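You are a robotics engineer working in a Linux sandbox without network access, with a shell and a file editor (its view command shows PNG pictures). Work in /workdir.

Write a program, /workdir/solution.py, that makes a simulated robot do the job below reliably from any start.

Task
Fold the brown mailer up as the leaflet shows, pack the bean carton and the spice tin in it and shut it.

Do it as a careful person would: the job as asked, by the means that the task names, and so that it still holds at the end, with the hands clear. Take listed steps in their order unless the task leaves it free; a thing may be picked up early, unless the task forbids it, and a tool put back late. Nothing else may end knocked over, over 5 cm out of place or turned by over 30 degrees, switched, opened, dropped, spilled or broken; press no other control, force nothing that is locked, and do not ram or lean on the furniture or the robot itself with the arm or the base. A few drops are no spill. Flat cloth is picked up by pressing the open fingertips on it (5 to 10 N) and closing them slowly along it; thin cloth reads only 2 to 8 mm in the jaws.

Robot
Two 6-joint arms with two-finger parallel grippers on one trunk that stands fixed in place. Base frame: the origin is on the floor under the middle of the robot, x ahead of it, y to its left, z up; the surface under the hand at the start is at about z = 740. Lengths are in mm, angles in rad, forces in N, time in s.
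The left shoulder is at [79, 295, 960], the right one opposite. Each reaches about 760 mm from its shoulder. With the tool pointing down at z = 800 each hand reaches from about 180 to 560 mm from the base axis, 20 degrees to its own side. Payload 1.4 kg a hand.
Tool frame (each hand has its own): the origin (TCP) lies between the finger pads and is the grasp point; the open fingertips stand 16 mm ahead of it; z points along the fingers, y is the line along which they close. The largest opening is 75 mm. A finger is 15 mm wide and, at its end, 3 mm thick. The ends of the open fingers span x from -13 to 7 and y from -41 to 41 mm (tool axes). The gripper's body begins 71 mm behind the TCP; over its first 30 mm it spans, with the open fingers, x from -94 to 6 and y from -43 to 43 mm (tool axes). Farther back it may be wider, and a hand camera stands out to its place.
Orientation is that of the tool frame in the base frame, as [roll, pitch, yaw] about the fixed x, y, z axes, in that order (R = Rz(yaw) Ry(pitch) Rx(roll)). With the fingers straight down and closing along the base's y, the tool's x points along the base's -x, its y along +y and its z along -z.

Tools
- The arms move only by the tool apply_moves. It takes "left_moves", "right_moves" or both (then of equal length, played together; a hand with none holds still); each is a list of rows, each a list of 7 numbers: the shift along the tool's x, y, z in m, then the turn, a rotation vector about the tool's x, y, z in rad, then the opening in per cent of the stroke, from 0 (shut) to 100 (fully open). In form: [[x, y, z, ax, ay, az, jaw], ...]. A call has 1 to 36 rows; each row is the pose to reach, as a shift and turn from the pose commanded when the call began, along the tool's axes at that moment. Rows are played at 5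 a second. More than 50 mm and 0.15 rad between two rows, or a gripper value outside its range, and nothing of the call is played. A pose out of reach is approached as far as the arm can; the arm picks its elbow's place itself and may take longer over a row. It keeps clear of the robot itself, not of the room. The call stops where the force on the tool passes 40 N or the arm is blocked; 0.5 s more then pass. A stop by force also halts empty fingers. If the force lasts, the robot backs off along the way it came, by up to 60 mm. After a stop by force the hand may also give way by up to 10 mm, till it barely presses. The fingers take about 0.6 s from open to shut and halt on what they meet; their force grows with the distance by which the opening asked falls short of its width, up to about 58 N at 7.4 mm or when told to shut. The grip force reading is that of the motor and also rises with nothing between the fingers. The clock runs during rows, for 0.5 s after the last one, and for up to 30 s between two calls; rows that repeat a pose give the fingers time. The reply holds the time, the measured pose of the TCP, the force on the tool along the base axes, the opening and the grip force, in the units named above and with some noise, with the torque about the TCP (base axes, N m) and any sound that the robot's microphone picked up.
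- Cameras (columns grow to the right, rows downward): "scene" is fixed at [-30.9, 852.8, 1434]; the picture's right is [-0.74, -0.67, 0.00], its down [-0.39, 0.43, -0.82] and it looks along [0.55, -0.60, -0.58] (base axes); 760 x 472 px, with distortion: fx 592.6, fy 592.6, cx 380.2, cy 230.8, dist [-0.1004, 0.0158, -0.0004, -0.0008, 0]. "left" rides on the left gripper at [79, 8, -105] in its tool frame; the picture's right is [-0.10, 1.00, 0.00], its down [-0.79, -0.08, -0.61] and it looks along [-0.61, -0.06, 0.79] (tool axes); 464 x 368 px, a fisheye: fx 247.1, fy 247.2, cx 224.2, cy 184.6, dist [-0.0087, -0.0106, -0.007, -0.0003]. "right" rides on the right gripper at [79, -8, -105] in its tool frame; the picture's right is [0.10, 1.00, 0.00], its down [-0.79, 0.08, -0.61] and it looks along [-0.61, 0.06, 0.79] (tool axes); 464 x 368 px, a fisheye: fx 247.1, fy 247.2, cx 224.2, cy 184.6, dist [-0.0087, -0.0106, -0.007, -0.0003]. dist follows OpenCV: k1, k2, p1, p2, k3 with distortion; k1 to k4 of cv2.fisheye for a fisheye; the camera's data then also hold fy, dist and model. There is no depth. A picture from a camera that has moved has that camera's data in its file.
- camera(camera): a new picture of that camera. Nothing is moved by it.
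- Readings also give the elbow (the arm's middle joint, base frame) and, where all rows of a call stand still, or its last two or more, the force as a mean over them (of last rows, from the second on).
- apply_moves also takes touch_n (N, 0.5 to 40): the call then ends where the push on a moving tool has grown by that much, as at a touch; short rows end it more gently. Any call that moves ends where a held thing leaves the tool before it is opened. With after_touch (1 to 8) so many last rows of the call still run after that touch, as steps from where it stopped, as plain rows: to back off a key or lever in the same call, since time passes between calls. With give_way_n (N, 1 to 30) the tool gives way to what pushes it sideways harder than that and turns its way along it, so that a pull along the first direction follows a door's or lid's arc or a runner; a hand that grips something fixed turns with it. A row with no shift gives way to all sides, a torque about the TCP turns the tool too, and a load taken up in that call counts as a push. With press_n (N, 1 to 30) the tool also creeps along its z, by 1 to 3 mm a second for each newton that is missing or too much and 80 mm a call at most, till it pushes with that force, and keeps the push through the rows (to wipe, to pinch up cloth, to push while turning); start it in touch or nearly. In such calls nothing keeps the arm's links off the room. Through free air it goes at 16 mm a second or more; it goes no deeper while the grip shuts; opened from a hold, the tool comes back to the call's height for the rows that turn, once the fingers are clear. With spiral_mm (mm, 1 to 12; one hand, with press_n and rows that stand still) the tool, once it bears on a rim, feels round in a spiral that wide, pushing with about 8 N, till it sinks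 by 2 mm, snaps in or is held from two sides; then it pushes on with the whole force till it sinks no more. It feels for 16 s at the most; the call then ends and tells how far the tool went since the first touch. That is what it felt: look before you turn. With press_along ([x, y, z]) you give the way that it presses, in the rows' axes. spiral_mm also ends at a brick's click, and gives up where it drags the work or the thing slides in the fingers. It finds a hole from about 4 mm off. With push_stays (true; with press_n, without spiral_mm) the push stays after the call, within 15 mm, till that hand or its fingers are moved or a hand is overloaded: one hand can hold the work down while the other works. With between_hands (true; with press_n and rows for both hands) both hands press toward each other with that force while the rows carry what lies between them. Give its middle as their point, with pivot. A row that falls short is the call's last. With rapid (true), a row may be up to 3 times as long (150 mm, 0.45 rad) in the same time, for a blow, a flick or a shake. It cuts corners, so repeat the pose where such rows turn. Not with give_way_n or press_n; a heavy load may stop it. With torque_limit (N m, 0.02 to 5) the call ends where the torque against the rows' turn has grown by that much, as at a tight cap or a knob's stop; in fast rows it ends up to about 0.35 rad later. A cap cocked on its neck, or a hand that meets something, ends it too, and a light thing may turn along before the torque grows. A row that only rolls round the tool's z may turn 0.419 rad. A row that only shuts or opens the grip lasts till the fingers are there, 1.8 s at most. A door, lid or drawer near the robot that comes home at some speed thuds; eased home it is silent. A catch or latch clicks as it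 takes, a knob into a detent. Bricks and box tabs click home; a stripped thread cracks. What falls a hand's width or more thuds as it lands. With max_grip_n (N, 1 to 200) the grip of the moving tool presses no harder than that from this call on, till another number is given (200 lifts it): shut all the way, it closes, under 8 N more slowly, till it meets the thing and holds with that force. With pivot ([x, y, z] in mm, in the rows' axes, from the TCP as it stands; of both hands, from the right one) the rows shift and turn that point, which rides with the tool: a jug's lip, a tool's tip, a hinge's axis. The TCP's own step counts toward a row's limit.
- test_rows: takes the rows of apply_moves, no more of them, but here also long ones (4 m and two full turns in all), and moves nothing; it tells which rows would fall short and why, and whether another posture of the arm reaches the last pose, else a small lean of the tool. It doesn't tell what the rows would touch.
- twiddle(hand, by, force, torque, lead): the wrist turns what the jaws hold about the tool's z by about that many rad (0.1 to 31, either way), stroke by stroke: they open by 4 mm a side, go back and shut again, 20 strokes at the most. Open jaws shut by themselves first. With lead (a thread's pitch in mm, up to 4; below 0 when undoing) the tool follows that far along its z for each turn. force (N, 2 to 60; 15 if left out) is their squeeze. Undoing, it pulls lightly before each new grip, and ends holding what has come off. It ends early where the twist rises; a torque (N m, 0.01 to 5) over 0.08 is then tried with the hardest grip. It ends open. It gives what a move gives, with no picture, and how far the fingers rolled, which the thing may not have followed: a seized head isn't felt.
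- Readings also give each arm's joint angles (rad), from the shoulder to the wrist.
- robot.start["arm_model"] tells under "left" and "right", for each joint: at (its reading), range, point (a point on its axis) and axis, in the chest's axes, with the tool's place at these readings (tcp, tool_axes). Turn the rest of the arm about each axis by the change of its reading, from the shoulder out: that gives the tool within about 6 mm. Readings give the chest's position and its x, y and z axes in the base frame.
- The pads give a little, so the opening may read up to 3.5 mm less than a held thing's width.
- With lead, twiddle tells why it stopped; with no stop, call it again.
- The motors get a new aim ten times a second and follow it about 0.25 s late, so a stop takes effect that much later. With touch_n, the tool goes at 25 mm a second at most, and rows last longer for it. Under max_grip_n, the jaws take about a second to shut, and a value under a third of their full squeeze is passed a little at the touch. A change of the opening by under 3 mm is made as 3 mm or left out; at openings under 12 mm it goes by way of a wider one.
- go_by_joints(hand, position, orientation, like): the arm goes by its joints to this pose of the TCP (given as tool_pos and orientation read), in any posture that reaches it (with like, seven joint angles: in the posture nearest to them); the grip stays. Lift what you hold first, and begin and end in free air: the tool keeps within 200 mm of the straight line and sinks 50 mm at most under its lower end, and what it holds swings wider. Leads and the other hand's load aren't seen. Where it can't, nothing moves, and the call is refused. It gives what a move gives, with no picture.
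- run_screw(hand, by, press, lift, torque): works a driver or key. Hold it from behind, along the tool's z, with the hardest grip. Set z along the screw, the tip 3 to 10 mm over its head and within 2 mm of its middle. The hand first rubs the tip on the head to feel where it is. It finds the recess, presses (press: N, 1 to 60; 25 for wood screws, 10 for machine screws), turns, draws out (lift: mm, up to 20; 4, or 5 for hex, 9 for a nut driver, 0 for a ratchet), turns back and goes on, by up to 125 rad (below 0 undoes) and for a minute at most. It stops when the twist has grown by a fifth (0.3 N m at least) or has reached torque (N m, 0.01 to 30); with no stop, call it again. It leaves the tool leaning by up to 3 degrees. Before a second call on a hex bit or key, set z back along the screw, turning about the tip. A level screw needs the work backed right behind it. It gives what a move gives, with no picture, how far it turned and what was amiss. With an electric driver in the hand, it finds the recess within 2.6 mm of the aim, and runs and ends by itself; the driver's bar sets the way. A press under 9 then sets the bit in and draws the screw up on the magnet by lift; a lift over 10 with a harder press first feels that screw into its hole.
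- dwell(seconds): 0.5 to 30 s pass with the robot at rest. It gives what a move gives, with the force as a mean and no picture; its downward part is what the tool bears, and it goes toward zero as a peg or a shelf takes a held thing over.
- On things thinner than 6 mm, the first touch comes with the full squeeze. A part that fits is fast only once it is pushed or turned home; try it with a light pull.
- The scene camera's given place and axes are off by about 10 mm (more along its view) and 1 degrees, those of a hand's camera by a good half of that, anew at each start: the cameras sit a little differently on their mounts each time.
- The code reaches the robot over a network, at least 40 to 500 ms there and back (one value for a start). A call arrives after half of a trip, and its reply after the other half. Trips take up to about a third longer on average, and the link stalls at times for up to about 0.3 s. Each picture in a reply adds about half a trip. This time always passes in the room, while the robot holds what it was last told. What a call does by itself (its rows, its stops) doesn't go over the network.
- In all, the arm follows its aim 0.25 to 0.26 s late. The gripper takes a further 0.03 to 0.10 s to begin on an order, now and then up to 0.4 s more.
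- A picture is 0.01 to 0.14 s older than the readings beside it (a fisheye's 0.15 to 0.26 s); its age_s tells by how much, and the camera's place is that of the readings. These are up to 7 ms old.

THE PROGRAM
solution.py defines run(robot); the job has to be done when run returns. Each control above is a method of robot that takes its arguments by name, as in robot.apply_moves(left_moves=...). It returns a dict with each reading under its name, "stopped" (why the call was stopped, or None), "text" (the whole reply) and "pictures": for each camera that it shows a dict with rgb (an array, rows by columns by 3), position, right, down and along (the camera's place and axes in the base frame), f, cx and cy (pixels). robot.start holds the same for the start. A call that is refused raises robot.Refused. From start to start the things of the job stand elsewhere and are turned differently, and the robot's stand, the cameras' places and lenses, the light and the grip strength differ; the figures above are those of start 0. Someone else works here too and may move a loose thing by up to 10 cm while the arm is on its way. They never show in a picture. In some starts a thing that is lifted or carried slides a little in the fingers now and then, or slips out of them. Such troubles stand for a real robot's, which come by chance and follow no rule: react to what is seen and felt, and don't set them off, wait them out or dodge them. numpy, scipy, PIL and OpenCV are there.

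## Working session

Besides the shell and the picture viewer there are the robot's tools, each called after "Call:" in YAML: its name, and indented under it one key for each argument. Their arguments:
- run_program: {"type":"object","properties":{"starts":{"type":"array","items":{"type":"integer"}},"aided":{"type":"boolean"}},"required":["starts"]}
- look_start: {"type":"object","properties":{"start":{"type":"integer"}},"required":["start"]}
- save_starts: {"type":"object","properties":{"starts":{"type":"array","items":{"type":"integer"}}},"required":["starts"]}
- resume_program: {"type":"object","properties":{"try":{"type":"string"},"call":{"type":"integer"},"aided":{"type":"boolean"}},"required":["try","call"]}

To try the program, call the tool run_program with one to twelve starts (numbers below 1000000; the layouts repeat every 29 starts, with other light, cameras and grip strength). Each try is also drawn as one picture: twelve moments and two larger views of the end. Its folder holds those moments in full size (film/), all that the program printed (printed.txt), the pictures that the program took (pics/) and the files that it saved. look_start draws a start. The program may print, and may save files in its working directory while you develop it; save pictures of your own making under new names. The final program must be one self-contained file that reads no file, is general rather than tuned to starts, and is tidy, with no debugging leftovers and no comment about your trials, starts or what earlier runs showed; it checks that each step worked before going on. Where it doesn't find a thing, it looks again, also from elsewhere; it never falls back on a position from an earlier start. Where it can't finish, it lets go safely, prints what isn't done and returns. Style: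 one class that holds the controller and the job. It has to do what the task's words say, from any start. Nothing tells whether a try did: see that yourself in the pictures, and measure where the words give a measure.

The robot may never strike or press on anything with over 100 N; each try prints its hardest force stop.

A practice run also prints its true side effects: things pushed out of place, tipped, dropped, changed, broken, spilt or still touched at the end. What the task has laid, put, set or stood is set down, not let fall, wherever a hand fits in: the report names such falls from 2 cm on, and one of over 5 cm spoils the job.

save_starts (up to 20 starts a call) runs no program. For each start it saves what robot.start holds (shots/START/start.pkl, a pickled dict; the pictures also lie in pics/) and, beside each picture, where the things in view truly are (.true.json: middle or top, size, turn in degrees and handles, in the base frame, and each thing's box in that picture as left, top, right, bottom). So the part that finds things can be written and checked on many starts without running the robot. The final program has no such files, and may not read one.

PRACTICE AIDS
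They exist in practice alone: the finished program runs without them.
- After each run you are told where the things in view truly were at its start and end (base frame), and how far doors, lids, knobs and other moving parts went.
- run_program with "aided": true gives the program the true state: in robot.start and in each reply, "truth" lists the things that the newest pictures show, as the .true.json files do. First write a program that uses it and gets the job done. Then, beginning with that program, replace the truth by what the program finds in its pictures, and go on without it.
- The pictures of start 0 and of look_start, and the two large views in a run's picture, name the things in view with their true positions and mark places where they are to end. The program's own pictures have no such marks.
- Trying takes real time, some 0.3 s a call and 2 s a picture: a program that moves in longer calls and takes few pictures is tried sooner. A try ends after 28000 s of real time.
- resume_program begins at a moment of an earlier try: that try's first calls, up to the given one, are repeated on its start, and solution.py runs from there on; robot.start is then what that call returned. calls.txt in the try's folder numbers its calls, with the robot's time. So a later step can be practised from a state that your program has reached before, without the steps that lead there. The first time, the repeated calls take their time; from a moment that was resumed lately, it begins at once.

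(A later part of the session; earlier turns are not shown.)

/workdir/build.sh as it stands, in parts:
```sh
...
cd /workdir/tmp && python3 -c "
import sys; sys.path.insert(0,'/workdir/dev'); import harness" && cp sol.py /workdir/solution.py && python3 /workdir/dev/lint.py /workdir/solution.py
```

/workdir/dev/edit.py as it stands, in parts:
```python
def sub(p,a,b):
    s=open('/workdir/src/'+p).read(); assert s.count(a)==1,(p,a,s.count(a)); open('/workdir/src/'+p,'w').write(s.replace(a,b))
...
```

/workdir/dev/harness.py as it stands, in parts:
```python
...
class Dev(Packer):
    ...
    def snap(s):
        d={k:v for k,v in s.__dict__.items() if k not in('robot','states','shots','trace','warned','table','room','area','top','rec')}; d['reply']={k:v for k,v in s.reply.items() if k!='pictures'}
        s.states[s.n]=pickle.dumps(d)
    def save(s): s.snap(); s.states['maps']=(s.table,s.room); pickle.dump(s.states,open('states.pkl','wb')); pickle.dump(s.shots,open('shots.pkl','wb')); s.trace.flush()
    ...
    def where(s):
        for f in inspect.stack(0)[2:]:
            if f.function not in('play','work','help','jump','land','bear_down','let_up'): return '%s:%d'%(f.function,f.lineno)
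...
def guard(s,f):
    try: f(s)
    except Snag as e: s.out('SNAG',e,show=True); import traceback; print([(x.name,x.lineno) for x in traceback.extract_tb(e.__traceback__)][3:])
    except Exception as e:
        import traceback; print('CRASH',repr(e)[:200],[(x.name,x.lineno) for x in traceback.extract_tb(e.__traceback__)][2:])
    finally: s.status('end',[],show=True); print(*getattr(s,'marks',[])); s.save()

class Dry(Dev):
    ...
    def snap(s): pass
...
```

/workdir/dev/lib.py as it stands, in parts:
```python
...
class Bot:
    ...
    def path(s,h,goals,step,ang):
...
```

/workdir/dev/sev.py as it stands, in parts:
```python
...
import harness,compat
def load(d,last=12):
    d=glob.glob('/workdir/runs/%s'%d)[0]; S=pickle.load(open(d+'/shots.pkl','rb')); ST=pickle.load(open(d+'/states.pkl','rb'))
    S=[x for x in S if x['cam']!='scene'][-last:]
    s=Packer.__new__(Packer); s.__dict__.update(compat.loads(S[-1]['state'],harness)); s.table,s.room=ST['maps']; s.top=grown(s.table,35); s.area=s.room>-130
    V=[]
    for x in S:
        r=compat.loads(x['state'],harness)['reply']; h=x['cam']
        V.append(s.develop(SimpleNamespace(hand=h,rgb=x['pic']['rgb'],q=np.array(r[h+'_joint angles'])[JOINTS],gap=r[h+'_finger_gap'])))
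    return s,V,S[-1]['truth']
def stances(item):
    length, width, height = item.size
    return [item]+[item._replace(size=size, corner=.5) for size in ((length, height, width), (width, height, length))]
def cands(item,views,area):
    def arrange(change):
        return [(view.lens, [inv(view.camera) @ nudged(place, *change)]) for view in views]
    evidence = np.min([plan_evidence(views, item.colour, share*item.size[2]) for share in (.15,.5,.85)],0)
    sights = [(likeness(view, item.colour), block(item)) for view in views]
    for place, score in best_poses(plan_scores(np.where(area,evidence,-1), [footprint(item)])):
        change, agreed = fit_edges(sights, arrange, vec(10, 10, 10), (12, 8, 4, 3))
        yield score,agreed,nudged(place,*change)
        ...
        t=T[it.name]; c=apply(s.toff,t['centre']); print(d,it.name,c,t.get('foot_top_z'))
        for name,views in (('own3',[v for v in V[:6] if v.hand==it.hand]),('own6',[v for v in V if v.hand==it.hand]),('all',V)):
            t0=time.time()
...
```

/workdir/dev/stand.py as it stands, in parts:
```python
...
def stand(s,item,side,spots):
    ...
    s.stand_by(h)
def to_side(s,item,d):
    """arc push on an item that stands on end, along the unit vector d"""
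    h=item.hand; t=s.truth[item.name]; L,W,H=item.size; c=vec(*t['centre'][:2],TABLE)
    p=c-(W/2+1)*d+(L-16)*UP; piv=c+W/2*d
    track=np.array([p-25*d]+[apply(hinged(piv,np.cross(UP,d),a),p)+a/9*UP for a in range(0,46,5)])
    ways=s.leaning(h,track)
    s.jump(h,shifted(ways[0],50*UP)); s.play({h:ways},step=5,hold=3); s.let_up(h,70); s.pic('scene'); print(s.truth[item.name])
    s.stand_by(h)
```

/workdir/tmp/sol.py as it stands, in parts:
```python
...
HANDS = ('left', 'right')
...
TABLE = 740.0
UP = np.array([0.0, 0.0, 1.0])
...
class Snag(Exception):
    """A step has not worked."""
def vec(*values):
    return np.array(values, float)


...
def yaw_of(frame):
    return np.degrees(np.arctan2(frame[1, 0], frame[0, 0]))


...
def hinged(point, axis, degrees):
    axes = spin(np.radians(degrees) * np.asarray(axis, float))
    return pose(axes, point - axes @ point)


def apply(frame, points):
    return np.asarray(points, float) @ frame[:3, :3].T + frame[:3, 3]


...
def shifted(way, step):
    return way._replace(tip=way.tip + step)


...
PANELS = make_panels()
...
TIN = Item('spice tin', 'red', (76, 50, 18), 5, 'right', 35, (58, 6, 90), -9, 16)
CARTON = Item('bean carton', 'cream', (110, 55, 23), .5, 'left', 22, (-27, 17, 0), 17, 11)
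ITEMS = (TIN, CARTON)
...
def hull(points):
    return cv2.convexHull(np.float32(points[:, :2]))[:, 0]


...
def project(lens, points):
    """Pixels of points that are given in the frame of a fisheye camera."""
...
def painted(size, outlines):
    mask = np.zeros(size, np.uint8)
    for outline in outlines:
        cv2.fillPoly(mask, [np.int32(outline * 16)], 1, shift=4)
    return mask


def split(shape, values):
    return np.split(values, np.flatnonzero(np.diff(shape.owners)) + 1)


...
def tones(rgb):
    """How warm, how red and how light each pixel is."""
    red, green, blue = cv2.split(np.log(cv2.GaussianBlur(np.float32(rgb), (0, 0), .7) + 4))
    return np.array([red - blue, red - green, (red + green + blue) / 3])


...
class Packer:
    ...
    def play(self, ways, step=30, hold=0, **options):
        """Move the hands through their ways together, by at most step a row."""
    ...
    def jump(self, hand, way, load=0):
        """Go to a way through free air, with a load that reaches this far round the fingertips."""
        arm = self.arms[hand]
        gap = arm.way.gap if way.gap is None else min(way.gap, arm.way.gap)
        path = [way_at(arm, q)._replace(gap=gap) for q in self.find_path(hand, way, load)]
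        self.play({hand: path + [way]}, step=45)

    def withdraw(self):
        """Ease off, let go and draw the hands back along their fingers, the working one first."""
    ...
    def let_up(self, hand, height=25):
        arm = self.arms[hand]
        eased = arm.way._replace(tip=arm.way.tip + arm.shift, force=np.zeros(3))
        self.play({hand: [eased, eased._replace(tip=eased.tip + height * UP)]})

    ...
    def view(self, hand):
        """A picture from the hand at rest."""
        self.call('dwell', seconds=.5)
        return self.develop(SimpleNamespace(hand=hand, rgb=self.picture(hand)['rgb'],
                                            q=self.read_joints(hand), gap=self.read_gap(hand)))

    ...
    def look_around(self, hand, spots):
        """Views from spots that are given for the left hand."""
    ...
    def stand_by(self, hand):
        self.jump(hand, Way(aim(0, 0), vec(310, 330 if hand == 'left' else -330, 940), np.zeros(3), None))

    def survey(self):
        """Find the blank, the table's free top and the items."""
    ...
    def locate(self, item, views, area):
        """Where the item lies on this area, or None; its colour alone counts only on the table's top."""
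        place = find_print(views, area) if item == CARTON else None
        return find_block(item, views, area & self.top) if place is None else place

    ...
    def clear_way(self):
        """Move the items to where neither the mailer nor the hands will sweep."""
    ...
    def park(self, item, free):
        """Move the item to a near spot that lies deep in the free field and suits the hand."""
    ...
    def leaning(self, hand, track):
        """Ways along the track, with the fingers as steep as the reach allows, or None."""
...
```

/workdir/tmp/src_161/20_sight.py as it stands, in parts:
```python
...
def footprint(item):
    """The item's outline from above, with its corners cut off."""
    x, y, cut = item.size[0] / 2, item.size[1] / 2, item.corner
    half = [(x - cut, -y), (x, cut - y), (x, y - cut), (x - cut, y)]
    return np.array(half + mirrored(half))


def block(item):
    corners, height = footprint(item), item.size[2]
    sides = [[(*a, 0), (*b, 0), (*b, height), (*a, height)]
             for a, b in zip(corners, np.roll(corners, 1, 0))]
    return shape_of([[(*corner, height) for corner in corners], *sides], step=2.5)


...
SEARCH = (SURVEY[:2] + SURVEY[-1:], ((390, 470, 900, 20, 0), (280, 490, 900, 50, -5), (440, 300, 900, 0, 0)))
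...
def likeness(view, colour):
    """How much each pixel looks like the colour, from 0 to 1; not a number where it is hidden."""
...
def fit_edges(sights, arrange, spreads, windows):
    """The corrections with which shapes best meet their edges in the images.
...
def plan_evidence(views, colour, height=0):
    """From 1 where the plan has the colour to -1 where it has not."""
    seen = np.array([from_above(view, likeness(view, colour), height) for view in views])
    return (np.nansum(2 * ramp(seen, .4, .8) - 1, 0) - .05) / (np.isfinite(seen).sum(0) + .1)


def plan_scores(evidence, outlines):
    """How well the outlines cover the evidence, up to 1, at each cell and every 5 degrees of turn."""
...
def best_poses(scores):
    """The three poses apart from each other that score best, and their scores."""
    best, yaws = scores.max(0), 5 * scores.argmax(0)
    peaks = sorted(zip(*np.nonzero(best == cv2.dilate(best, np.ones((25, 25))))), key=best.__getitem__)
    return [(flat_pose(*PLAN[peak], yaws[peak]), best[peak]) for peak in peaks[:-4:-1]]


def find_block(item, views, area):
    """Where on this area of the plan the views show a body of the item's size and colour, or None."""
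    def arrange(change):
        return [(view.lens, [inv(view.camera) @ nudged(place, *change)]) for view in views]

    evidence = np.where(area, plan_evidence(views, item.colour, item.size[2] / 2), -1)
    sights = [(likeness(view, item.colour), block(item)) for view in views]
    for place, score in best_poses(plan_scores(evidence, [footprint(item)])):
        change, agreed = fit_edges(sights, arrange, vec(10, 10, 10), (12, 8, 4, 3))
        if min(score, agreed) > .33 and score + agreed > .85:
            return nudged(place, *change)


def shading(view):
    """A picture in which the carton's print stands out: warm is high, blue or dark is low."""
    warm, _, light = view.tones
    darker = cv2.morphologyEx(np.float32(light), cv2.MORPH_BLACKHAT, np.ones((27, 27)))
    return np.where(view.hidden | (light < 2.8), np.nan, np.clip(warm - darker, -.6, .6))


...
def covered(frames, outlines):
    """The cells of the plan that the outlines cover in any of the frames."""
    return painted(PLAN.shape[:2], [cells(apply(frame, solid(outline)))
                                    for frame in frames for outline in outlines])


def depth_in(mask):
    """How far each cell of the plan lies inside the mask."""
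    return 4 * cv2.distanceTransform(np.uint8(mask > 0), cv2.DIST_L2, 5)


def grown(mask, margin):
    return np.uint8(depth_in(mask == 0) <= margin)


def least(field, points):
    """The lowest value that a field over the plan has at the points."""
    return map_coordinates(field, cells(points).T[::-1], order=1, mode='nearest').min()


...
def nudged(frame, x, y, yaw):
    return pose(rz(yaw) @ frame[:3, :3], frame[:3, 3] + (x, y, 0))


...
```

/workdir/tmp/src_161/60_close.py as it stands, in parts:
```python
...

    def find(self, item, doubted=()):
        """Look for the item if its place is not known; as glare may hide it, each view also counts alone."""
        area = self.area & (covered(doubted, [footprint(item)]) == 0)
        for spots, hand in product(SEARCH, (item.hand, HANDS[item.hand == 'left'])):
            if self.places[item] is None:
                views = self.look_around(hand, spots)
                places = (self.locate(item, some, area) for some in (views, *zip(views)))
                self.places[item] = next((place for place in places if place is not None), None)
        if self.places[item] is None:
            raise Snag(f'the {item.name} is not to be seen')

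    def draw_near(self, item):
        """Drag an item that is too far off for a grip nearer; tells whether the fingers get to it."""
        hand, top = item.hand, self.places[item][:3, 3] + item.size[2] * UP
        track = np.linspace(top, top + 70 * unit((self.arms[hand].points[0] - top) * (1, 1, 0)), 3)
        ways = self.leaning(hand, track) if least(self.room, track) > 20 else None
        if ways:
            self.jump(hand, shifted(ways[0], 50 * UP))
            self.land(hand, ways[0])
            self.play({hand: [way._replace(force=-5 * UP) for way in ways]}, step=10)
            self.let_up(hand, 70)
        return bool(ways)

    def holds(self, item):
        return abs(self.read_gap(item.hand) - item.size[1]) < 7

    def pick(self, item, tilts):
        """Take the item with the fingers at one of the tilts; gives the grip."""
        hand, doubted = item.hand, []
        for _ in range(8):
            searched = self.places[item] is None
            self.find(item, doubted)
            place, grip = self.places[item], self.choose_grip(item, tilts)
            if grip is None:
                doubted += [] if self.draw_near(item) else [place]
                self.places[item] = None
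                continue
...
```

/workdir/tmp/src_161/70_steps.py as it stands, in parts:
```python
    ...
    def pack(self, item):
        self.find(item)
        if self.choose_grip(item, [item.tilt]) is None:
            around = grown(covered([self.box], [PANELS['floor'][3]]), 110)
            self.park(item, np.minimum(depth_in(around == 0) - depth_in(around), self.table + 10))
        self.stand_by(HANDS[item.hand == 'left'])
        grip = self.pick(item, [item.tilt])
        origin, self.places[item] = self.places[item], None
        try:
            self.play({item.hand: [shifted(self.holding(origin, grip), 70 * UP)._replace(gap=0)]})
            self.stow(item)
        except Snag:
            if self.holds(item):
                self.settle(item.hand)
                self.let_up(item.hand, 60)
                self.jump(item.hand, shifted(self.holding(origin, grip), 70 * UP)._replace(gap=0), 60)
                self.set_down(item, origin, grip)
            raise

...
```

```bash
cd /workdir && python3 - <<'EOF'
import sys; sys.path.insert(0,'dev')
from edit import *
s=open('src/20_sight.py').read()
a=s.index('def find_block(item, views, area):'); b=s.index('def shading(view):')
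s=s[:a]+'''def fit_blocks(item, views, area, shares):
    """Places on this area of the plan where the views show a body of the item's size and colour.

    The colour is looked for at the shares of its height. With each place goes a merit, up to 2.
    """
    def arrange(change):
        return [(view.lens, [inv(view.camera) @ nudged(place, *change)]) for view in views]

    evidence = np.min([plan_evidence(views, item.colour, share * item.size[2]) for share in shares], 0)
    sights = [(likeness(view, item.colour), block(item)) for view in views]
    for place, score in best_poses(plan_scores(np.where(area, evidence, -1), [footprint(item)])):
        change, agreed = fit_edges(sights, arrange, vec(10, 10, 10), (12, 8, 4, 3))
        if min(score, agreed) > .33:
            yield nudged(place, *change), score + agreed


def find_block(item, views, area):
    """Where on this area of the plan the item lies flat, going by its colour, or None."""
    return next((place for place, merit in fit_blocks(item, views, area, [.5]) if merit > .85), None)


def find_on_edge(item, views, area):
    """The place and the size of the item as it stands on a side or an end, or None."""
    length, width, height = item.size
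    fits = [(merit, place, size) for size in ((length, height, width), (width, height, length))
            for place, merit in fit_blocks(item._replace(size=size, corner=.5), views, area, (.15, .5, .85))
            if merit > 1]
    return max(fits, key=lambda fit: fit[0])[1:] if fits else None


'''+s[b:]
open('src/20_sight.py','w').write(s)
s=open('src/60_close.py').read()
a=s.index('    def find(self, item, doubted=()):'); b=s.index('    def draw_near(self, item):')
s=s[:a]+'''    def find(self, item, doubted=()):
        """Look for the item if its place is not known; as glare may hide it, each view also counts alone."""
        area, seen = self.area & (covered(doubted, [footprint(item)]) == 0), []
        for hand, spots in product((item.hand, HANDS[item.hand == 'left']), SEARCH):
            if self.places[item] is None:
                views = self.look_around(hand, spots)
                places = (self.locate(item, some, area) for some in (views, *zip(views)))
                self.places[item] = next((place for place in places if place is not None), None)
                seen = seen[-3:] + views
            if self.places[item] is None and spots is SEARCH[-1]:
                standing = find_on_edge(item, seen, self.top)
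                if standing:
                    self.tip_over(hand, *standing)
                    raise Snag(f'the {item.name} had fallen on edge')
        if self.places[item] is None:
            raise Snag(f'the {item.name} is not to be seen')

    def free_top(self, margin):
        """How far each cell of the plan is from the table's edges, and beyond the margin from the box."""
        around = grown(covered([self.box], [PANELS['floor'][3]]), margin)
        return np.minimum(depth_in(around == 0) - depth_in(around), self.table + 10)

    def tip_over(self, hand, place, size):
        """Push an item that stands on edge over toward free room; the fingertips rise as its face does."""
        def room(frame):
            return least(self.free_top(5), apply(frame, [(0, -45, 0), (0, size[2] + 20, 0)]))

        frame = max(place, nudged(place, 0, 0, 180), key=room)
        track = np.linspace((0, -40, size[2] - 23), (0, size[2] / 2, size[2]), 6)
        ways = self.leaning(hand, apply(frame, track))
        if ways:
            self.jump(hand, shifted(ways[0], 60 * UP))
            self.play({hand: ways}, step=6, hold=2)
            self.let_up(hand, 60)

'''+s[b:]
open('src/60_close.py','w').write(s)
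sub('70_steps.py',"""            around = grown(covered([self.box], [PANELS['floor'][3]]), 110)
            self.park(item, np.minimum(depth_in(around == 0) - depth_in(around), self.table + 10))
""","""            self.park(item, self.free_top(110))
""")
s=open('dev/stand.py').read()
s=s[:s.index('def to_side')]+'''def to_side(s,item,place):
    """arc push on an item that stands on end, across its width, toward the robot"""
    h=item.hand; L,W,H=item.size; c=place[:3,3]; d=place[:3,0]
    if d@(vec(300,c[1]*.8,TABLE)-c)<0: d=-d
    p=c-(W/2+1)*d+(L-22)*UP; piv=c+W/2*d
    track=np.array([p-25*d]+[apply(hinged(piv,np.cross(UP,d),a),p)+a/4*UP for a in range(0,46,5)])
    ways=s.leaning(h,track)
    if not ways: raise Snag('no reach')
    s.jump(h,shifted(ways[0],60*UP)); s.play({h:ways},step=5,hold=3); s.let_up(h,70); s.pic('scene'); print(s.truth[item.name])
    s.stand_by(h)
def stand2(s,item,spots,side):
    stand(s,item,False,spots)
    if side:
        V=[v for sp in SEARCH for v in s.look_around(item.hand,sp)]
        r=find_on_edge(item,V,s.top); print('on edge',r and (r[0][:2,3],r[1]))
        to_side(s,item,r[0])
'''
open('dev/stand.py','w').write(s)
EOF
./build.sh
cat > solution.py <<'EOF'
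import sys; sys.path.insert(0,'/workdir/dev')
from stand import *
def job(s):
    s.survey(); s.clear_way()
    for item,sg in ((TIN,-1),(CARTON,1)):
        try: stand2(s,item,[(450,sg*350),(420,sg*350),(480,sg*380),(380,sg*400)],True)
        except Snag as e: print('snag',e); s.withdraw()
    s.snap(); print('ready',s.n)
    for spots,hand in product(SEARCH,HANDS): s.look_around(hand,spots)
    for item in ITEMS:
        for k in range(3):
            try: s.find(item); s.pic('scene'); print('found',s.places[item][:2,3],yaw_of(s.places[item]),s.truth[item.name]); break
            except Snag as e: s.withdraw(); s.pic('scene'); print(e,s.truth[item.name])
def run(robot): guard(Dev(robot), job)
EOF
```

```text
unused top []
unused def __init__
undefined set()
attrs set, never read set()
long [] lines 2120
```

Call:
run_program:
  starts: [3,24,2]
  aided: true

```text
start 3: the program ran to its end; ended at 756 s after 441 calls; force stops 0; side effects: none; picture: runs/163_start3/film.png
truly, at the start (base frame, mm): brown mailer middle [452.0, -4.0, 741.0], turned -64.0 degrees; bean carton middle [418.0, 373.0, 751.0], turned 166.0 degrees; brown mailer inside top [455.0, -2.0, 743.0], turned -64.0 degrees; spice tin middle [515.0, -398.0, 749.0], turned -27.0 degrees; brown mailer front wall middle [366.0, -46.0, 741.0], turned to 0.0 degrees (shut 90.0, open 0.0); brown mailer right front ear middle [423.0, -160.0, 741.0], turned to -0.0 degrees (shut 90.0, open 0.0); brown mailer left front ear middle [311.0, 70.0, 741.0], turned to -0.0 degrees (shut 90.0, open 0.0); brown mailer left wall top middle [376.0, 153.0, 741.0], turned to 0.0 degrees (shut 90.0, open 0.0); brown mailer left inner wall middle [360.0, 186.0, 741.0], turned to 0.0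 degrees (shut 90.0, open 0.0); brown mailer left outer wall middle [392.0, 120.0, 741.0], turned to 0.0 degrees (shut 90.0, open 0.0); brown mailer left back ear middle [481.0, 152.0, 741.0], turned to 0.0 degrees (shut 90.0, open 0.0); brown mailer right outer wall middle [512.0, -128.0, 741.0], turned to 0.0 degrees (shut 90.0, open 0.0); brown mailer right wall top middle [528.0, -161.0, 741.0], turned to 0.0 degrees (shut 90.0, open 0.0); brown mailer right inner wall middle [544.0, -195.0, 741.0], turned to 0.0 degrees (shut 90.0, open 0.0); brown mailer back wall middle [538.0, 38.0, 741.0], turned to -0.0 degrees (shut 90.0, open 0.0); brown mailer left lid wing middle [572.0, 184.0, 741.0], turned to 0.0 degrees (shut 90.0, open 0.0)
truly, at the end (base frame, mm): brown mailer middle [452.0, -4.0, 741.0], turned -64.0 degrees; bean carton middle [361.0, 357.0, 767.0], turned 167.0 degrees; brown mailer inside top [455.0, -2.0, 743.0], turned -64.0 degrees; spice tin middle [434.0, -390.0, 749.0], turned 108.0 degrees; brown mailer left inner wall middle [360.0, 186.0, 741.0], turned to 0.0 degrees (shut 90.0, open 0.0); brown mailer left wall top middle [376.0, 153.0, 741.0], turned to 0.0 degrees (shut 90.0, open 0.0); brown mailer right front ear middle [423.0, -160.0, 741.0], turned to -0.0 degrees (shut 90.0, open 0.0); brown mailer left outer wall middle [392.0, 120.0, 741.0], turned to 0.0 degrees (shut 90.0, open 0.0); brown mailer left back ear middle [481.0, 152.0, 741.0], turned to 0.0 degrees (shut 90.0, open 0.0); brown mailer left front ear middle [311.0, 70.0, 741.0], turned to -0.0 degrees (shut 90.0, open 0.0); brown mailer right inner wall middle [544.0, -195.0, 741.0], turned to 0.0 degrees (shut 90.0, open 0.0); brown mailer right wall top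 middle [528.0, -161.0, 741.0], turned to 0.0 degrees (shut 90.0, open 0.0); brown mailer right outer wall middle [512.0, -128.0, 741.0], turned to 0.0 degrees (shut 90.0, open 0.0); brown mailer front wall middle [366.0, -46.0, 741.0], turned to 0.0 degrees (shut 90.0, open 0.0); brown mailer left lid wing middle [572.0, 184.0, 741.0], turned to 0.0 degrees (shut 90.0, open 0.0)
truly, parts that move: brown mailer front wall turns from 90 (shut) to 0 (open) degrees: 0 at the start, 0 to 0 on the way, 0 at the end; brown mailer right front ear turns from 90 (shut) to 0 (open) degrees: -0 at the start, -0 to -0 on the way, -0 at the end; brown mailer left front ear turns from 90 (shut) to 0 (open) degrees: -0 at the start, -0 to -0 on the way, -0 at the end; brown mailer left wall top turns from 90 (shut) to 0 (open) degrees: 0 at the start, 0 to 0 on the way, 0 at the end; brown mailer left inner wall turns from 90 (shut) to 0 (open) degrees: 0 at the start, 0 to 0 on the way, 0 at the end; brown mailer left outer wall turns from 90 (shut) to 0 (open) degrees: 0 at the start, 0 to 0 on the way, 0 at the end; brown mailer left back ear turns from 90 (shut) to 0 (open) degrees: 0 at the start, 0 to 0 on the way, 0 at the end; brown mailer right outer wall turns from 90 (shut) to 0 (open) degrees: 0 at the start, 0 to 0 on the way, 0 at the end
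tilt 44.0
{'name': 'spice tin', 'centre': [450.0, -340.0, 778.0], 'size': [76.0, 50.0, 18.0], 'yaw': 100.0, 'tilt': 90, 'foot_top_z': [740.0, 816.0]}
on edge (array([ 450., -339.]), (50, 18, 76))
{'name': 'spice tin', 'centre': [421.0, -346.0, 778.0], 'size': [76.0, 50.0, 18.0], 'yaw': -59.0, 'tilt': 90, 'foot_top_z': [740.0, 816.0]}
tilt 44.0
{'name': 'bean carton', 'centre': [450.0, 337.0, 795.0], 'size': [110.0, 55.0, 23.0], 'yaw': -8.0, 'tilt': 90, 'foot_top_z': [740.0, 850.0]}
on edge (array([446., 337.]), (55, 23, 110))
{'name': 'bean carton', 'centre': [361.0, 357.0, 767.0], 'size': [110.0, 55.0, 23.0], 'yaw': 167.0, 'tilt': 90, 'foot_top_z': [740.0, 795.0]}
ready 227
the spice tin had fallen on edge {'name': 'spice tin', 'centre': [434.0, -390.0, 749.0], 'size': [76.0, 50.0, 18.0], 'yaw': 108.0, 'tilt': 0, 'foot_top_z': [740.0, 758.0]}
found [ 433. -388.] 107.60917707360305 {'name': 'spice tin', 'centre': [434.0, -390.0, 749.0], 'size': [76.0, 50.0, 18.0], 'yaw': 108.0, 'tilt': 0, 'foot_top_z': [740.0, 758.0]}
the bean carton is not to be seen {'name': 'bean carton', 'centre': [361.0, 357.0, 767.0], 'size': [110.0, 55.0, 23.0], 'yaw': 167.0, 'tilt': 90, 'foot_top_z': [740.0, 795.0]}
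the bean carton is not to be seen {'name': 'bean carton', 'centre': [361.0, 357.0, 767.0], 'size': [110.0, 55.0, 23.0], 'yaw': 167.0, 'tilt': 90, 'foot_top_z': [740.0, 795.0]}
the bean carton is not to be seen {'name': 'bean carton', 'centre': [361.0, 357.0, 767.0], 'size': [110.0, 55.0, 23.0], 'yaw': 167.0, 'tilt': 90, 'foot_top_z': [740.0, 795.0]}
[441] end | 452 -4 741 -64

start 24: the program ran to its end; ended at 654 s after 334 calls; force stops 0; side effects: none; picture: runs/163_start24/film.png
truly, at the start (base frame, mm): brown mailer middle [532.0, 112.0, 741.0], turned 139.0 degrees; bean carton middle [433.0, 423.0, 751.0], turned -39.0 degrees; brown mailer inside top [529.0, 109.0, 743.0], turned 139.0 degrees; spice tin middle [399.0, -410.0, 749.0], turned -153.0 degrees; brown mailer right inner wall middle [371.0, 249.0, 741.0], turned to 0.0 degrees (shut 90.0, open 0.0); brown mailer right wall top middle [399.0, 225.0, 741.0], turned to 0.0 degrees (shut 90.0, open 0.0); brown mailer right outer wall middle [427.0, 201.0, 741.0], turned to 0.0 degrees (shut 90.0, open 0.0); brown mailer right back ear middle [374.0, 123.0, 741.0], turned to 0.0 degrees (shut 90.0, open 0.0); brown mailer right lid wing middle [319.0, 44.0, 741.0], turned to 0.0 degrees (shut 90.0, open 0.0); brown mailer right front ear middle [496.0, 266.0, 741.0], turned to -0.0 degrees (shut 90.0, open 0.0); brown mailer back wall middle [470.0, 39.0, 741.0], turned to -0.0 degrees (shut 90.0, open 0.0); brown mailer lid middle [409.0, -32.0, 741.0], turned to -0.0 degrees (shut 90.0, open 0.0); brown mailer front wall middle [594.0, 184.0, 741.0], turned to 0.0 degrees (shut 90.0, open 0.0); brown mailer tuck flap middle [350.0, -101.0, 741.0], turned to -0.0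 degrees (shut 90.0, open 0.0); brown mailer left back ear middle [568.0, -43.0, 741.0], turned to 0.0 degrees (shut 90.0, open 0.0); brown mailer left outer wall middle [636.0, 22.0, 741.0], turned to 0.0 degrees (shut 90.0, open 0.0)
truly, at the end (base frame, mm): brown mailer middle [532.0, 112.0, 741.0], turned 139.0 degrees; bean carton middle [366.0, 396.0, 751.0], turned -13.0 degrees; brown mailer inside top [529.0, 109.0, 743.0], turned 139.0 degrees; spice tin middle [420.0, -357.0, 778.0], turned 145.0 degrees; brown mailer right inner wall middle [371.0, 249.0, 741.0], turned to 0.0 degrees (shut 90.0, open 0.0); brown mailer right wall top middle [399.0, 225.0, 741.0], turned to 0.0 degrees (shut 90.0, open 0.0); brown mailer right outer wall middle [427.0, 201.0, 741.0], turned to 0.0 degrees (shut 90.0, open 0.0); brown mailer right front ear middle [496.0, 266.0, 741.0], turned to -0.0 degrees (shut 90.0, open 0.0); brown mailer right back ear middle [374.0, 123.0, 741.0], turned to 0.0 degrees (shut 90.0, open 0.0); brown mailer right lid wing middle [319.0, 44.0, 741.0], turned to 0.0 degrees (shut 90.0, open 0.0); brown mailer tuck flap middle [350.0, -101.0, 741.0], turned to -0.0 degrees (shut 90.0, open 0.0); brown mailer front wall middle [594.0, 184.0, 741.0], turned to 0.0 degrees (shut 90.0, open 0.0); brown mailer back wall middle [470.0, 39.0, 741.0], turned to -0.0 degrees (shut 90.0, open 0.0); brown mailer left lid wing middle [498.0, -109.0, 741.0], turned to 0.0 degrees (shut 90.0, open 0.0); brown mailer lid middle [409.0, -32.0, 741.0], turned to -0.0 degrees (shut 90.0, open 0.0)
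truly, parts that move: brown mailer right inner wall turns from 90 (shut) to 0 (open) degrees: 0 at the start, 0 to 0 on the way, 0 at the end; brown mailer right wall top turns from 90 (shut) to 0 (open) degrees: 0 at the start, 0 to 0 on the way, 0 at the end; brown mailer right outer wall turns from 90 (shut) to 0 (open) degrees: 0 at the start, 0 to 0 on the way, 0 at the end; brown mailer right back ear turns from 90 (shut) to 0 (open) degrees: 0 at the start, 0 to 0 on the way, 0 at the end; brown mailer right lid wing turns from 90 (shut) to 0 (open) degrees: 0 at the start, 0 to 0 on the way, 0 at the end; brown mailer right front ear turns from 90 (shut) to 0 (open) degrees: -0 at the start, -0 to -0 on the way, -0 at the end; brown mailer back wall turns from 90 (shut) to 0 (open) degrees: -0 at the start, -0 to -0 on the way, -0 at the end; brown mailer lid turns from 90 (shut) to 0 (open) degrees: -0 at the start, -0 to -0 on the way, -0 at the end
tilt 44.0
{'name': 'spice tin', 'centre': [449.0, -361.0, 778.0], 'size': [76.0, 50.0, 18.0], 'yaw': -100.0, 'tilt': 90, 'foot_top_z': [740.0, 816.0]}
on edge (array([ 448., -359.]), (50, 18, 76))
{'name': 'spice tin', 'centre': [420.0, -357.0, 778.0], 'size': [76.0, 50.0, 18.0], 'yaw': 145.0, 'tilt': 90, 'foot_top_z': [740.0, 816.0]}
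tilt 44.0
{'name': 'bean carton', 'centre': [449.0, 336.0, 795.0], 'size': [110.0, 55.0, 23.0], 'yaw': 79.0, 'tilt': 90, 'foot_top_z': [740.0, 850.0]}
on edge (array([444., 339.]), (55, 23, 110))
{'name': 'bean carton', 'centre': [356.0, 356.0, 767.0], 'size': [110.0, 55.0, 23.0], 'yaw': -13.0, 'tilt': 90, 'foot_top_z': [740.0, 795.0]}
ready 234
found [ 434. -343.] -8.336602747832154 {'name': 'spice tin', 'centre': [420.0, -357.0, 778.0], 'size': [76.0, 50.0, 18.0], 'yaw': 145.0, 'tilt': 90, 'foot_top_z': [740.0, 816.0]}
the bean carton had fallen on edge {'name': 'bean carton', 'centre': [366.0, 396.0, 751.0], 'size': [110.0, 55.0, 23.0], 'yaw': -13.0, 'tilt': 0, 'foot_top_z': [740.0, 763.0]}
found [362. 399.] -12.999999999999995 {'name': 'bean carton', 'centre': [366.0, 396.0, 751.0], 'size': [110.0, 55.0, 23.0], 'yaw': -13.0, 'tilt': 0, 'foot_top_z': [740.0, 763.0]}
[334] end | 532 112 741 139

start 2: the program ran to its end; ended at 499 s after 307 calls; force stops 0; side effects: none; picture: runs/163_start2/film.png
truly, at the start (base frame, mm): brown mailer middle [457.0, -102.0, 741.0], turned -133.0 degrees; bean carton middle [328.0, 281.0, 751.0], turned -33.0 degrees; brown mailer inside top [460.0, -105.0, 743.0], turned -133.0 degrees; spice tin middle [373.0, -355.0, 749.0], turned 41.0 degrees; brown mailer right wall top middle [338.0, -230.0, 741.0], turned to 0.0 degrees (shut 90.0, open 0.0); brown mailer right inner wall middle [313.0, -257.0, 741.0], turned to 0.0 degrees (shut 90.0, open 0.0); brown mailer right outer wall middle [364.0, -203.0, 741.0], turned to 0.0 degrees (shut 90.0, open 0.0); brown mailer right front ear middle [301.0, -131.0, 741.0], turned to -0.0 degrees (shut 90.0, open 0.0); brown mailer front wall middle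 [387.0, -37.0, 741.0], turned to 0.0 degrees (shut 90.0, open 0.0); brown mailer right back ear middle [440.0, -259.0, 741.0], turned to 0.0 degrees (shut 90.0, open 0.0); brown mailer left front ear middle [475.0, 56.0, 741.0], turned to -0.0 degrees (shut 90.0, open 0.0); brown mailer back wall middle [527.0, -167.0, 741.0], turned to -0.0 degrees (shut 90.0, open 0.0); brown mailer right lid wing middle [517.0, -317.0, 741.0], turned to 0.0 degrees (shut 90.0, open 0.0); brown mailer left outer wall middle [551.0, -1.0, 741.0], turned to 0.0 degrees (shut 90.0, open 0.0); brown mailer lid middle [596.0, -231.0, 741.0], turned to -0.0 degrees (shut 90.0, open 0.0); brown mailer left wall top middle [576.0, 26.0, 741.0], turned to 0.0 degrees (shut 90.0, open 0.0)
truly, at the end (base frame, mm): brown mailer middle [457.0, -102.0, 741.0], turned -133.0 degrees; bean carton middle [366.0, 310.0, 767.0], turned 31.0 degrees; brown mailer inside top [460.0, -105.0, 743.0], turned -133.0 degrees; spice tin middle [426.0, -347.0, 778.0], turned -31.0 degrees; brown mailer right inner wall middle [313.0, -257.0, 741.0], turned to 0.0 degrees (shut 90.0, open 0.0); brown mailer right wall top middle [338.0, -230.0, 741.0], turned to 0.0 degrees (shut 90.0, open 0.0); brown mailer right outer wall middle [364.0, -203.0, 741.0], turned to 0.0 degrees (shut 90.0, open 0.0); brown mailer right back ear middle [440.0, -259.0, 741.0], turned to 0.0 degrees (shut 90.0, open 0.0); brown mailer right front ear middle [301.0, -131.0, 741.0], turned to -0.0 degrees (shut 90.0, open 0.0); brown mailer right lid wing middle [517.0, -317.0, 741.0], turned to 0.0 degrees (shut 90.0, open 0.0); brown mailer back wall middle [527.0, -167.0, 741.0], turned to -0.0 degrees (shut 90.0, open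 0.0); brown mailer lid middle [596.0, -231.0, 741.0], turned to -0.0 degrees (shut 90.0, open 0.0); brown mailer front wall middle [387.0, -37.0, 741.0], turned to 0.0 degrees (shut 90.0, open 0.0); brown mailer left front ear middle [475.0, 56.0, 741.0], turned to -0.0 degrees (shut 90.0, open 0.0); brown mailer tuck flap middle [662.0, -292.0, 741.0], turned to -0.0 degrees (shut 90.0, open 0.0); brown mailer left back ear middle [613.0, -72.0, 741.0], turned to 0.0 degrees (shut 90.0, open 0.0)
truly, parts that move: brown mailer right wall top turns from 90 (shut) to 0 (open) degrees: 0 at the start, 0 to 0 on the way, 0 at the end; brown mailer right inner wall turns from 90 (shut) to 0 (open) degrees: 0 at the start, 0 to 0 on the way, 0 at the end; brown mailer right outer wall turns from 90 (shut) to 0 (open) degrees: 0 at the start, 0 to 0 on the way, 0 at the end; brown mailer right front ear turns from 90 (shut) to 0 (open) degrees: -0 at the start, -0 to -0 on the way, -0 at the end; brown mailer front wall turns from 90 (shut) to 0 (open) degrees: 0 at the start, 0 to 0 on the way, 0 at the end; brown mailer right back ear turns from 90 (shut) to 0 (open) degrees: 0 at the start, 0 to 0 on the way, 0 at the end; brown mailer left front ear turns from 90 (shut) to 0 (open) degrees: -0 at the start, -0 to -0 on the way, -0 at the end; brown mailer back wall turns from 90 (shut) to 0 (open) degrees: -0 at the start, -0 to -0 on the way, -0 at the end
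tilt 44.0
{'name': 'spice tin', 'centre': [450.0, -359.0, 778.0], 'size': [76.0, 50.0, 18.0], 'yaw': 94.0, 'tilt': 90, 'foot_top_z': [740.0, 816.0]}
on edge (array([ 448., -361.]), (50, 18, 76))
{'name': 'spice tin', 'centre': [426.0, -347.0, 778.0], 'size': [76.0, 50.0, 18.0], 'yaw': -31.0, 'tilt': 90, 'foot_top_z': [740.0, 816.0]}
tilt 44.0
{'name': 'bean carton', 'centre': [447.0, 358.0, 795.0], 'size': [110.0, 55.0, 23.0], 'yaw': 90.0, 'tilt': 90, 'foot_top_z': [740.0, 850.0]}
on edge (array([444., 357.]), (55, 23, 110))
{'name': 'bean carton', 'centre': [366.0, 310.0, 767.0], 'size': [110.0, 55.0, 23.0], 'yaw': 31.0, 'tilt': 90, 'foot_top_z': [740.0, 795.0]}
ready 225
found [ 453. -338.] 19.57754570009139 {'name': 'spice tin', 'centre': [426.0, -347.0, 778.0], 'size': [76.0, 50.0, 18.0], 'yaw': -31.0, 'tilt': 90, 'foot_top_z': [740.0, 816.0]}
found [366. 301.] 29.967322160747273 {'name': 'bean carton', 'centre': [366.0, 310.0, 767.0], 'size': [110.0, 55.0, 23.0], 'yaw': 31.0, 'tilt': 90, 'foot_top_z': [740.0, 795.0]}
[307] end | 457 -102 741 -133
```

```bash
cd /workdir/tmp && python3 - <<'EOF'
s=open('../dev/sev.py').read()
s=s.replace("def load(d,last=12):","def load(d,last=12):\n    d,n=d.split(':')")
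s=s.replace("S=[x for x in S if x['cam']!='scene'][-last:]","S=[x for x in S if x['cam']!='scene' and x['n']>int(n)][:last]")
s=s.replace("('all',V)):","('2nd3',[v for v in V[6:] if v.hand==it.hand])):")
open('../dev/sev.py','w').write(s)
EOF
python3 ../dev/sev.py 163_start3:227 163_start24:234 163_start2:225
python3 - <<'EOF'
from PIL import Image
import glob,os
ims=[]
for r,n in (('163_start3',227),('163_start2',225)):
    fs=sorted([f for f in glob.glob(f'../runs/{r}/pics/*left.png') if int(os.path.basename(f).split('_')[0])>n])
    ims+=fs[:6]
W=Image.new('RGB',(464*3,368*4))
for i,f in enumerate(ims): W.paste(Image.open(f),(464*(i%3),368*(i//3)))
W.save('stand.png')
EOF
```

```text
163_start3:227 spice tin [ 420. -345.  778.] [740.0, 816.0]
   own3 0.43/0.19@22 0.13/0.00@930 | 0.64/0.32@9 0.14/0.00@611 | 0.79/0.71@1 0.15/0.00@595 1s 
   own6 0.41/0.12@17 0.13/0.00@930 | 0.58/0.35@15 0.14/0.00@611 | 0.78/0.51@1 0.15/0.00@595 2s 
   2nd3 0.42/0.14@20 0.15/0.00@437 | 0.61/0.35@15 0.14/0.00@968 | 0.76/0.46@1 0.15/0.00@974 1s 
163_start3:227 bean carton [358. 358. 767.] [740.0, 795.0]
   own3 0.33/0.08@17 0.21/0.09@95 | 0.46/0.34@1 0.31/0.53@241 | 0.28/0.20@13 0.16/0.09@243 1s False
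   own6 0.35/0.20@13 0.18/0.36@260 | 0.48/0.47@2 0.42/0.34@241 | 0.29/0.09@212 0.24/0.11@241 2s False
   2nd3 0.37/0.14@12 0.16/0.01@231 | 0.45/0.54@3 0.39/0.25@240 | 0.30/0.11@51 0.28/0.08@218 1s False
163_start24:234 spice tin [ 421. -356.  778.] [740.0, 816.0]
   own3 0.34/0.07@16 0.13/0.00@586 | 0.65/0.40@8 0.14/0.00@580 | 0.79/0.68@5 0.14/0.00@553 1s 
   own6 0.44/0.30@18 0.13/0.00@586 | 0.57/0.43@12 0.14/0.00@580 | 0.80/0.57@2 0.14/0.00@553 2s 
   2nd3 0.51/0.24@20 0.14/0.00@441 | 0.53/0.33@13 0.18/0.00@441 | 0.75/0.46@2 0.17/0.00@470 1s 
163_start24:234 bean carton [351. 357. 767.] [740.0, 795.0]
   own3 0.33/0.29@20 0.13/0.00@512 | 0.49/0.73@4 0.20/0.40@179 | 0.22/0.26@25 0.20/0.41@190 1s False
   own6 0.39/0.20@8 0.13/0.00@512 | 0.54/0.79@3 0.18/0.46@179 | 0.21/0.15@28 0.19/0.33@139 2s False
   2nd3 0.42/0.08@12 0.17/0.06@546 | 0.60/0.85@3 0.16/0.43@140 | 0.29/0.11@26 0.16/0.39@213 1s False
163_start2:225 spice tin [ 424. -348.  778.] [740.0, 816.0]
   own3 0.44/0.11@20 0.13/0.00@590 | 0.66/0.38@17 0.14/0.00@890 | 0.85/0.72@2 0.16/0.00@890 1s 
   own6 0.45/0.12@24 0.13/0.00@590 | 0.55/0.33@15 0.14/0.00@890 | 0.82/0.67@1 0.16/0.00@890 2s 
   2nd3 0.52/0.19@24 0.14/0.00@378 | 0.48/0.39@14 0.15/0.00@212 | 0.78/0.65@1 0.15/0.00@353 1s 
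163_start2:225 bean carton [363. 309. 767.] [740.0, 795.0]
   own3 0.37/0.17@4 0.19/0.44@211 | 0.53/0.82@1 0.41/0.54@201 | 0.39/0.42@179 0.38/0.21@149 1s False
   own6 0.48/0.21@11 0.19/0.48@211 | 0.65/0.79@1 0.40/0.51@207 | 0.38/0.40@172 0.38/0.21@149 2s False
   2nd3 0.55/0.39@9 0.19/0.00@233 | 0.69/0.80@2 0.40/0.17@250 | 0.48/0.08@252 0.16/0.25@27 1s False
```

View /workdir/tmp/stand.png

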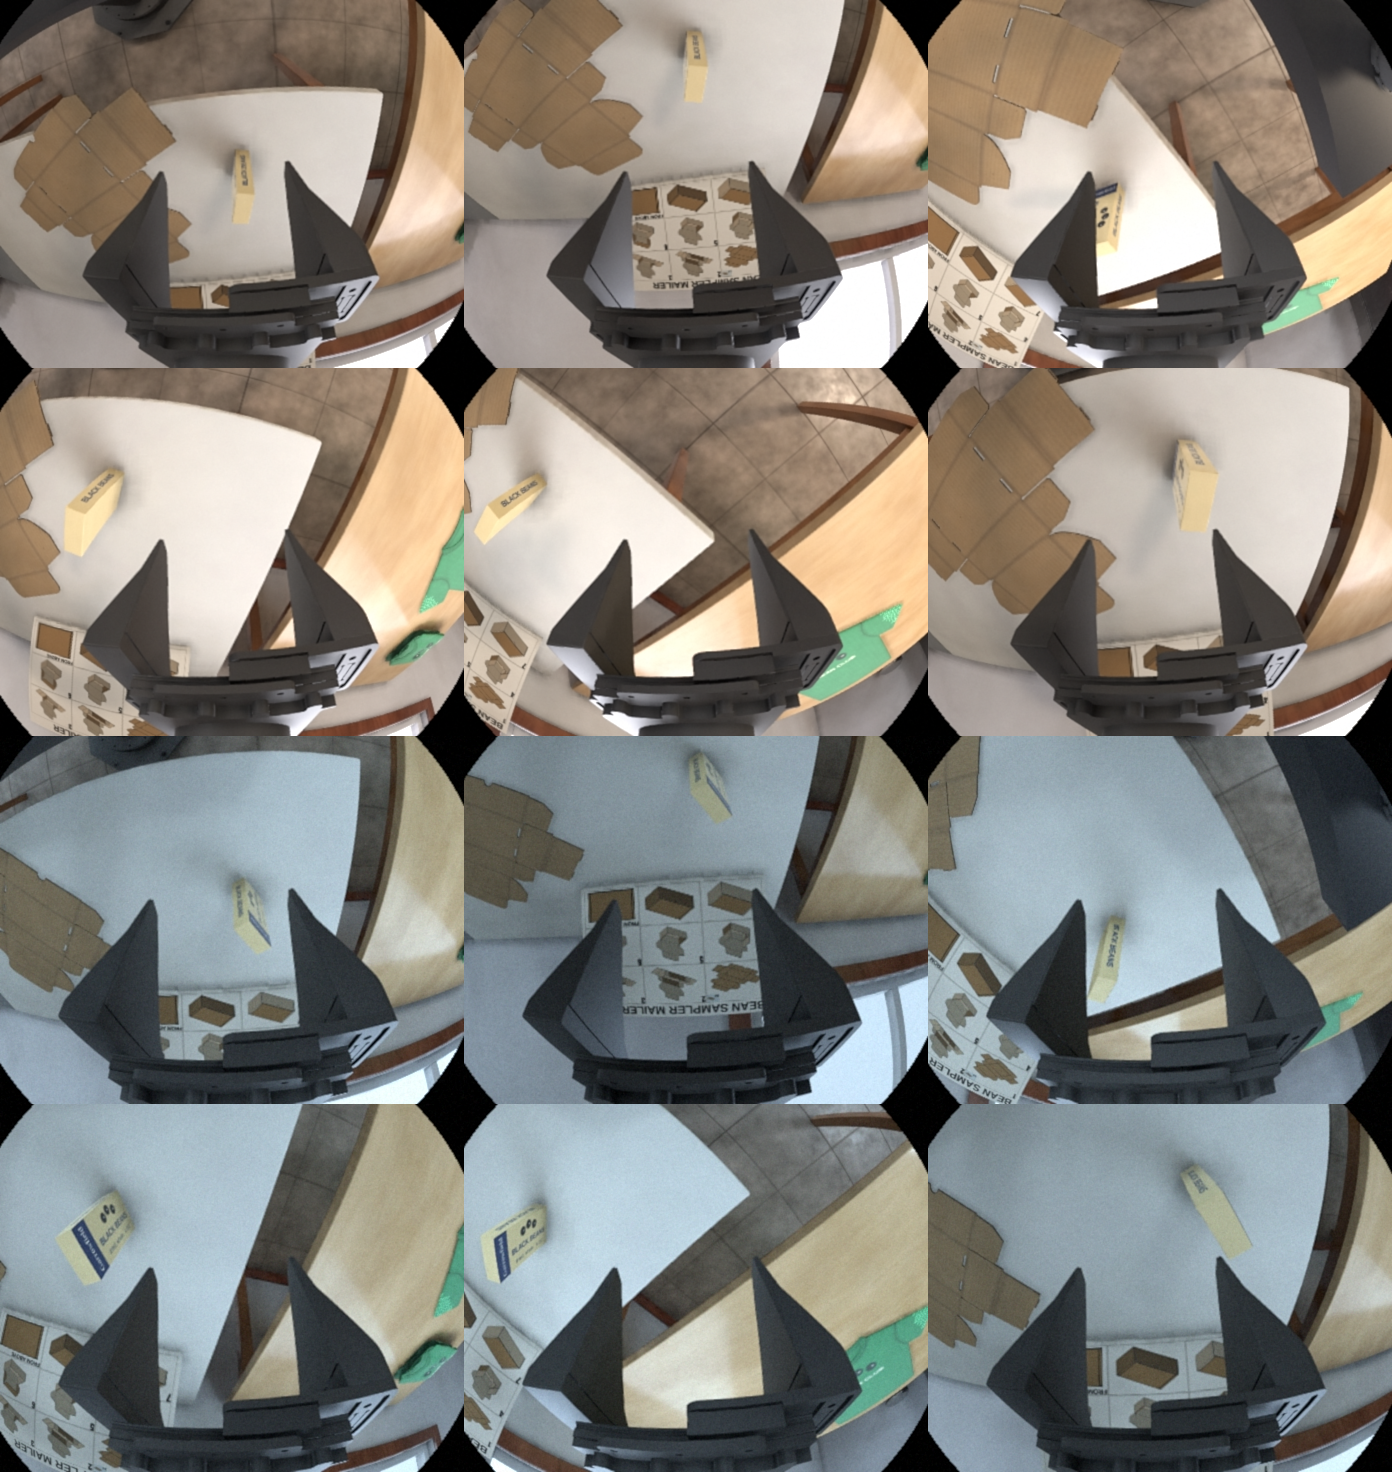

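```bash
cd /workdir/tmp && cat > /tmp/t.py <<'EOF'
import sys; sys.path.insert(0,'/workdir/dev')
from sev import *
np.set_printoptions(precision=2,suppress=True,linewidth=160)
ims=[]
for d in ('163_start3:227','163_start24:234','163_start2:225'):
    s,V,T=load(d); V=[v for v in V if v.hand=='left']
    st=stances(CARTON)[1]; p=list(cands(st,V,s.top))[0][2]; print(d)
    for v in V:
        P=project(v.lens,apply(inv(v.camera)@p,block(st).points)); m=cv2.erode(painted(v.hidden.shape,[hull(P)]),np.ones((3,3)))>0; m&=~v.hidden
        b=cv2.erode(painted(v.hidden.shape,split(MAILER,project(v.lens,apply(inv(v.camera)@s.box,MAILER.points)))),np.ones((5,5)))>0; b&=~v.hidden&(v.tones[2]>2.8)
        ring=(cv2.dilate(np.uint8(m),np.ones((31,31)))>0)&~(cv2.dilate(np.uint8(m),np.ones((13,13)))>0)&~v.hidden
        L=np.median(v.tones[2][ring]); o=vec(0,0,L)[:,None]
        print('  carton',*np.percentile(v.tones[:,m]-o,[20,50,80],axis=1).T,' brown',*(np.percentile(v.tones[:,b]-o,[10,50,90],axis=1).T if b.sum()>50 else []))
EOF
python3 /tmp/t.py
```

```text
163_start3:227
  carton [0.15 0.23 0.27] [0.04 0.06 0.06] [-0.04  0.23  0.3 ]  brown [0.35 0.39 0.4 ] [0.14 0.16 0.17] [-0.38 -0.32 -0.25]
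  carton [0.16 0.22 0.26] [0.04 0.05 0.06] [-0.13  0.05  0.07]  brown [0.35 0.39 0.4 ] [0.14 0.16 0.17] [-0.62 -0.56 -0.5 ]
  carton [0.2  0.27 0.33] [0.01 0.07 0.09] [-0.04  0.14  0.51]  brown [0.35 0.37 0.39] [0.14 0.15 0.16] [-0.08 -0.01  0.06]
  carton [0.19 0.25 0.26] [0.04 0.06 0.06] [-0.06  0.06  0.1 ]  brown [0.35 0.38 0.4 ] [0.14 0.16 0.17] [-0.55 -0.48 -0.41]
  carton [0.16 0.2  0.23] [0.   0.01 0.05] [-0.16  0.04  0.06]  brown [0.34 0.37 0.39] [0.14 0.15 0.16] [-0.56 -0.47 -0.43]
  carton [0.12 0.21 0.26] [0.03 0.05 0.06] [-0.27  0.05  0.11]  brown [0.36 0.39 0.41] [0.15 0.16 0.17] [-0.6  -0.52 -0.45]
163_start24:234
  carton [0.12 0.24 0.28] [0.04 0.06 0.07] [-0.11  0.11  0.14]  brown [0.36 0.39 0.41] [0.15 0.16 0.18] [-0.5  -0.39 -0.35]
  carton [0.17 0.25 0.28] [0.05 0.07 0.07] [-0.03  0.12  0.14]  brown [0.36 0.39 0.41] [0.15 0.16 0.18] [-0.48 -0.38 -0.34]
  carton [-0.28  0.18  0.25] [-0.07  0.04  0.06] [-0.84 -0.28  0.08]  brown [0.36 0.38 0.4 ] [0.15 0.16 0.17] [-0.57 -0.44 -0.39]
  carton [0.2  0.28 0.32] [0.05 0.07 0.09] [-0.11  0.02  0.16]  brown [0.37 0.39 0.41] [0.15 0.17 0.18] [-0.41 -0.34 -0.31]
  carton [0.2  0.27 0.29] [0.05 0.07 0.08] [-0.11  0.04  0.14]  brown [0.37 0.39 0.41] [0.15 0.16 0.17] [-0.42 -0.36 -0.33]
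  carton [0.11 0.24 0.28] [0.03 0.06 0.07] [-0.03  0.16  0.18]  brown [0.36 0.39 0.41] [0.15 0.16 0.18] [-0.42 -0.32 -0.27]
163_start2:225
  carton [0.14 0.21 0.27] [0.03 0.05 0.07] [-0.18 -0.01  0.08]  brown [0.36 0.38 0.4 ] [0.14 0.16 0.17] [-0.55 -0.5  -0.45]
  carton [0.14 0.25 0.28] [0.03 0.06 0.07] [-0.12  0.    0.02]  brown [0.36 0.39 0.41] [0.14 0.16 0.17] [-0.63 -0.58 -0.53]
  carton [0.18 0.27 0.33] [0.05 0.07 0.08] [-0.24  0.04  0.18]  brown [0.36 0.39 0.4 ] [0.15 0.16 0.17] [-0.48 -0.42 -0.39]
  carton [0.13 0.25 0.28] [0.03 0.06 0.07] [-0.37 -0.17  0.02]  brown
  carton [0.11 0.24 0.28] [0.03 0.06 0.07] [-0.46 -0.2   0.02]  brown
  carton [0.15 0.26 0.28] [0.04 0.06 0.07] [-0.12  0.09  0.11]  brown [0.36 0.39 0.41] [0.14 0.16 0.17] [-0.54 -0.48 -0.44]
```

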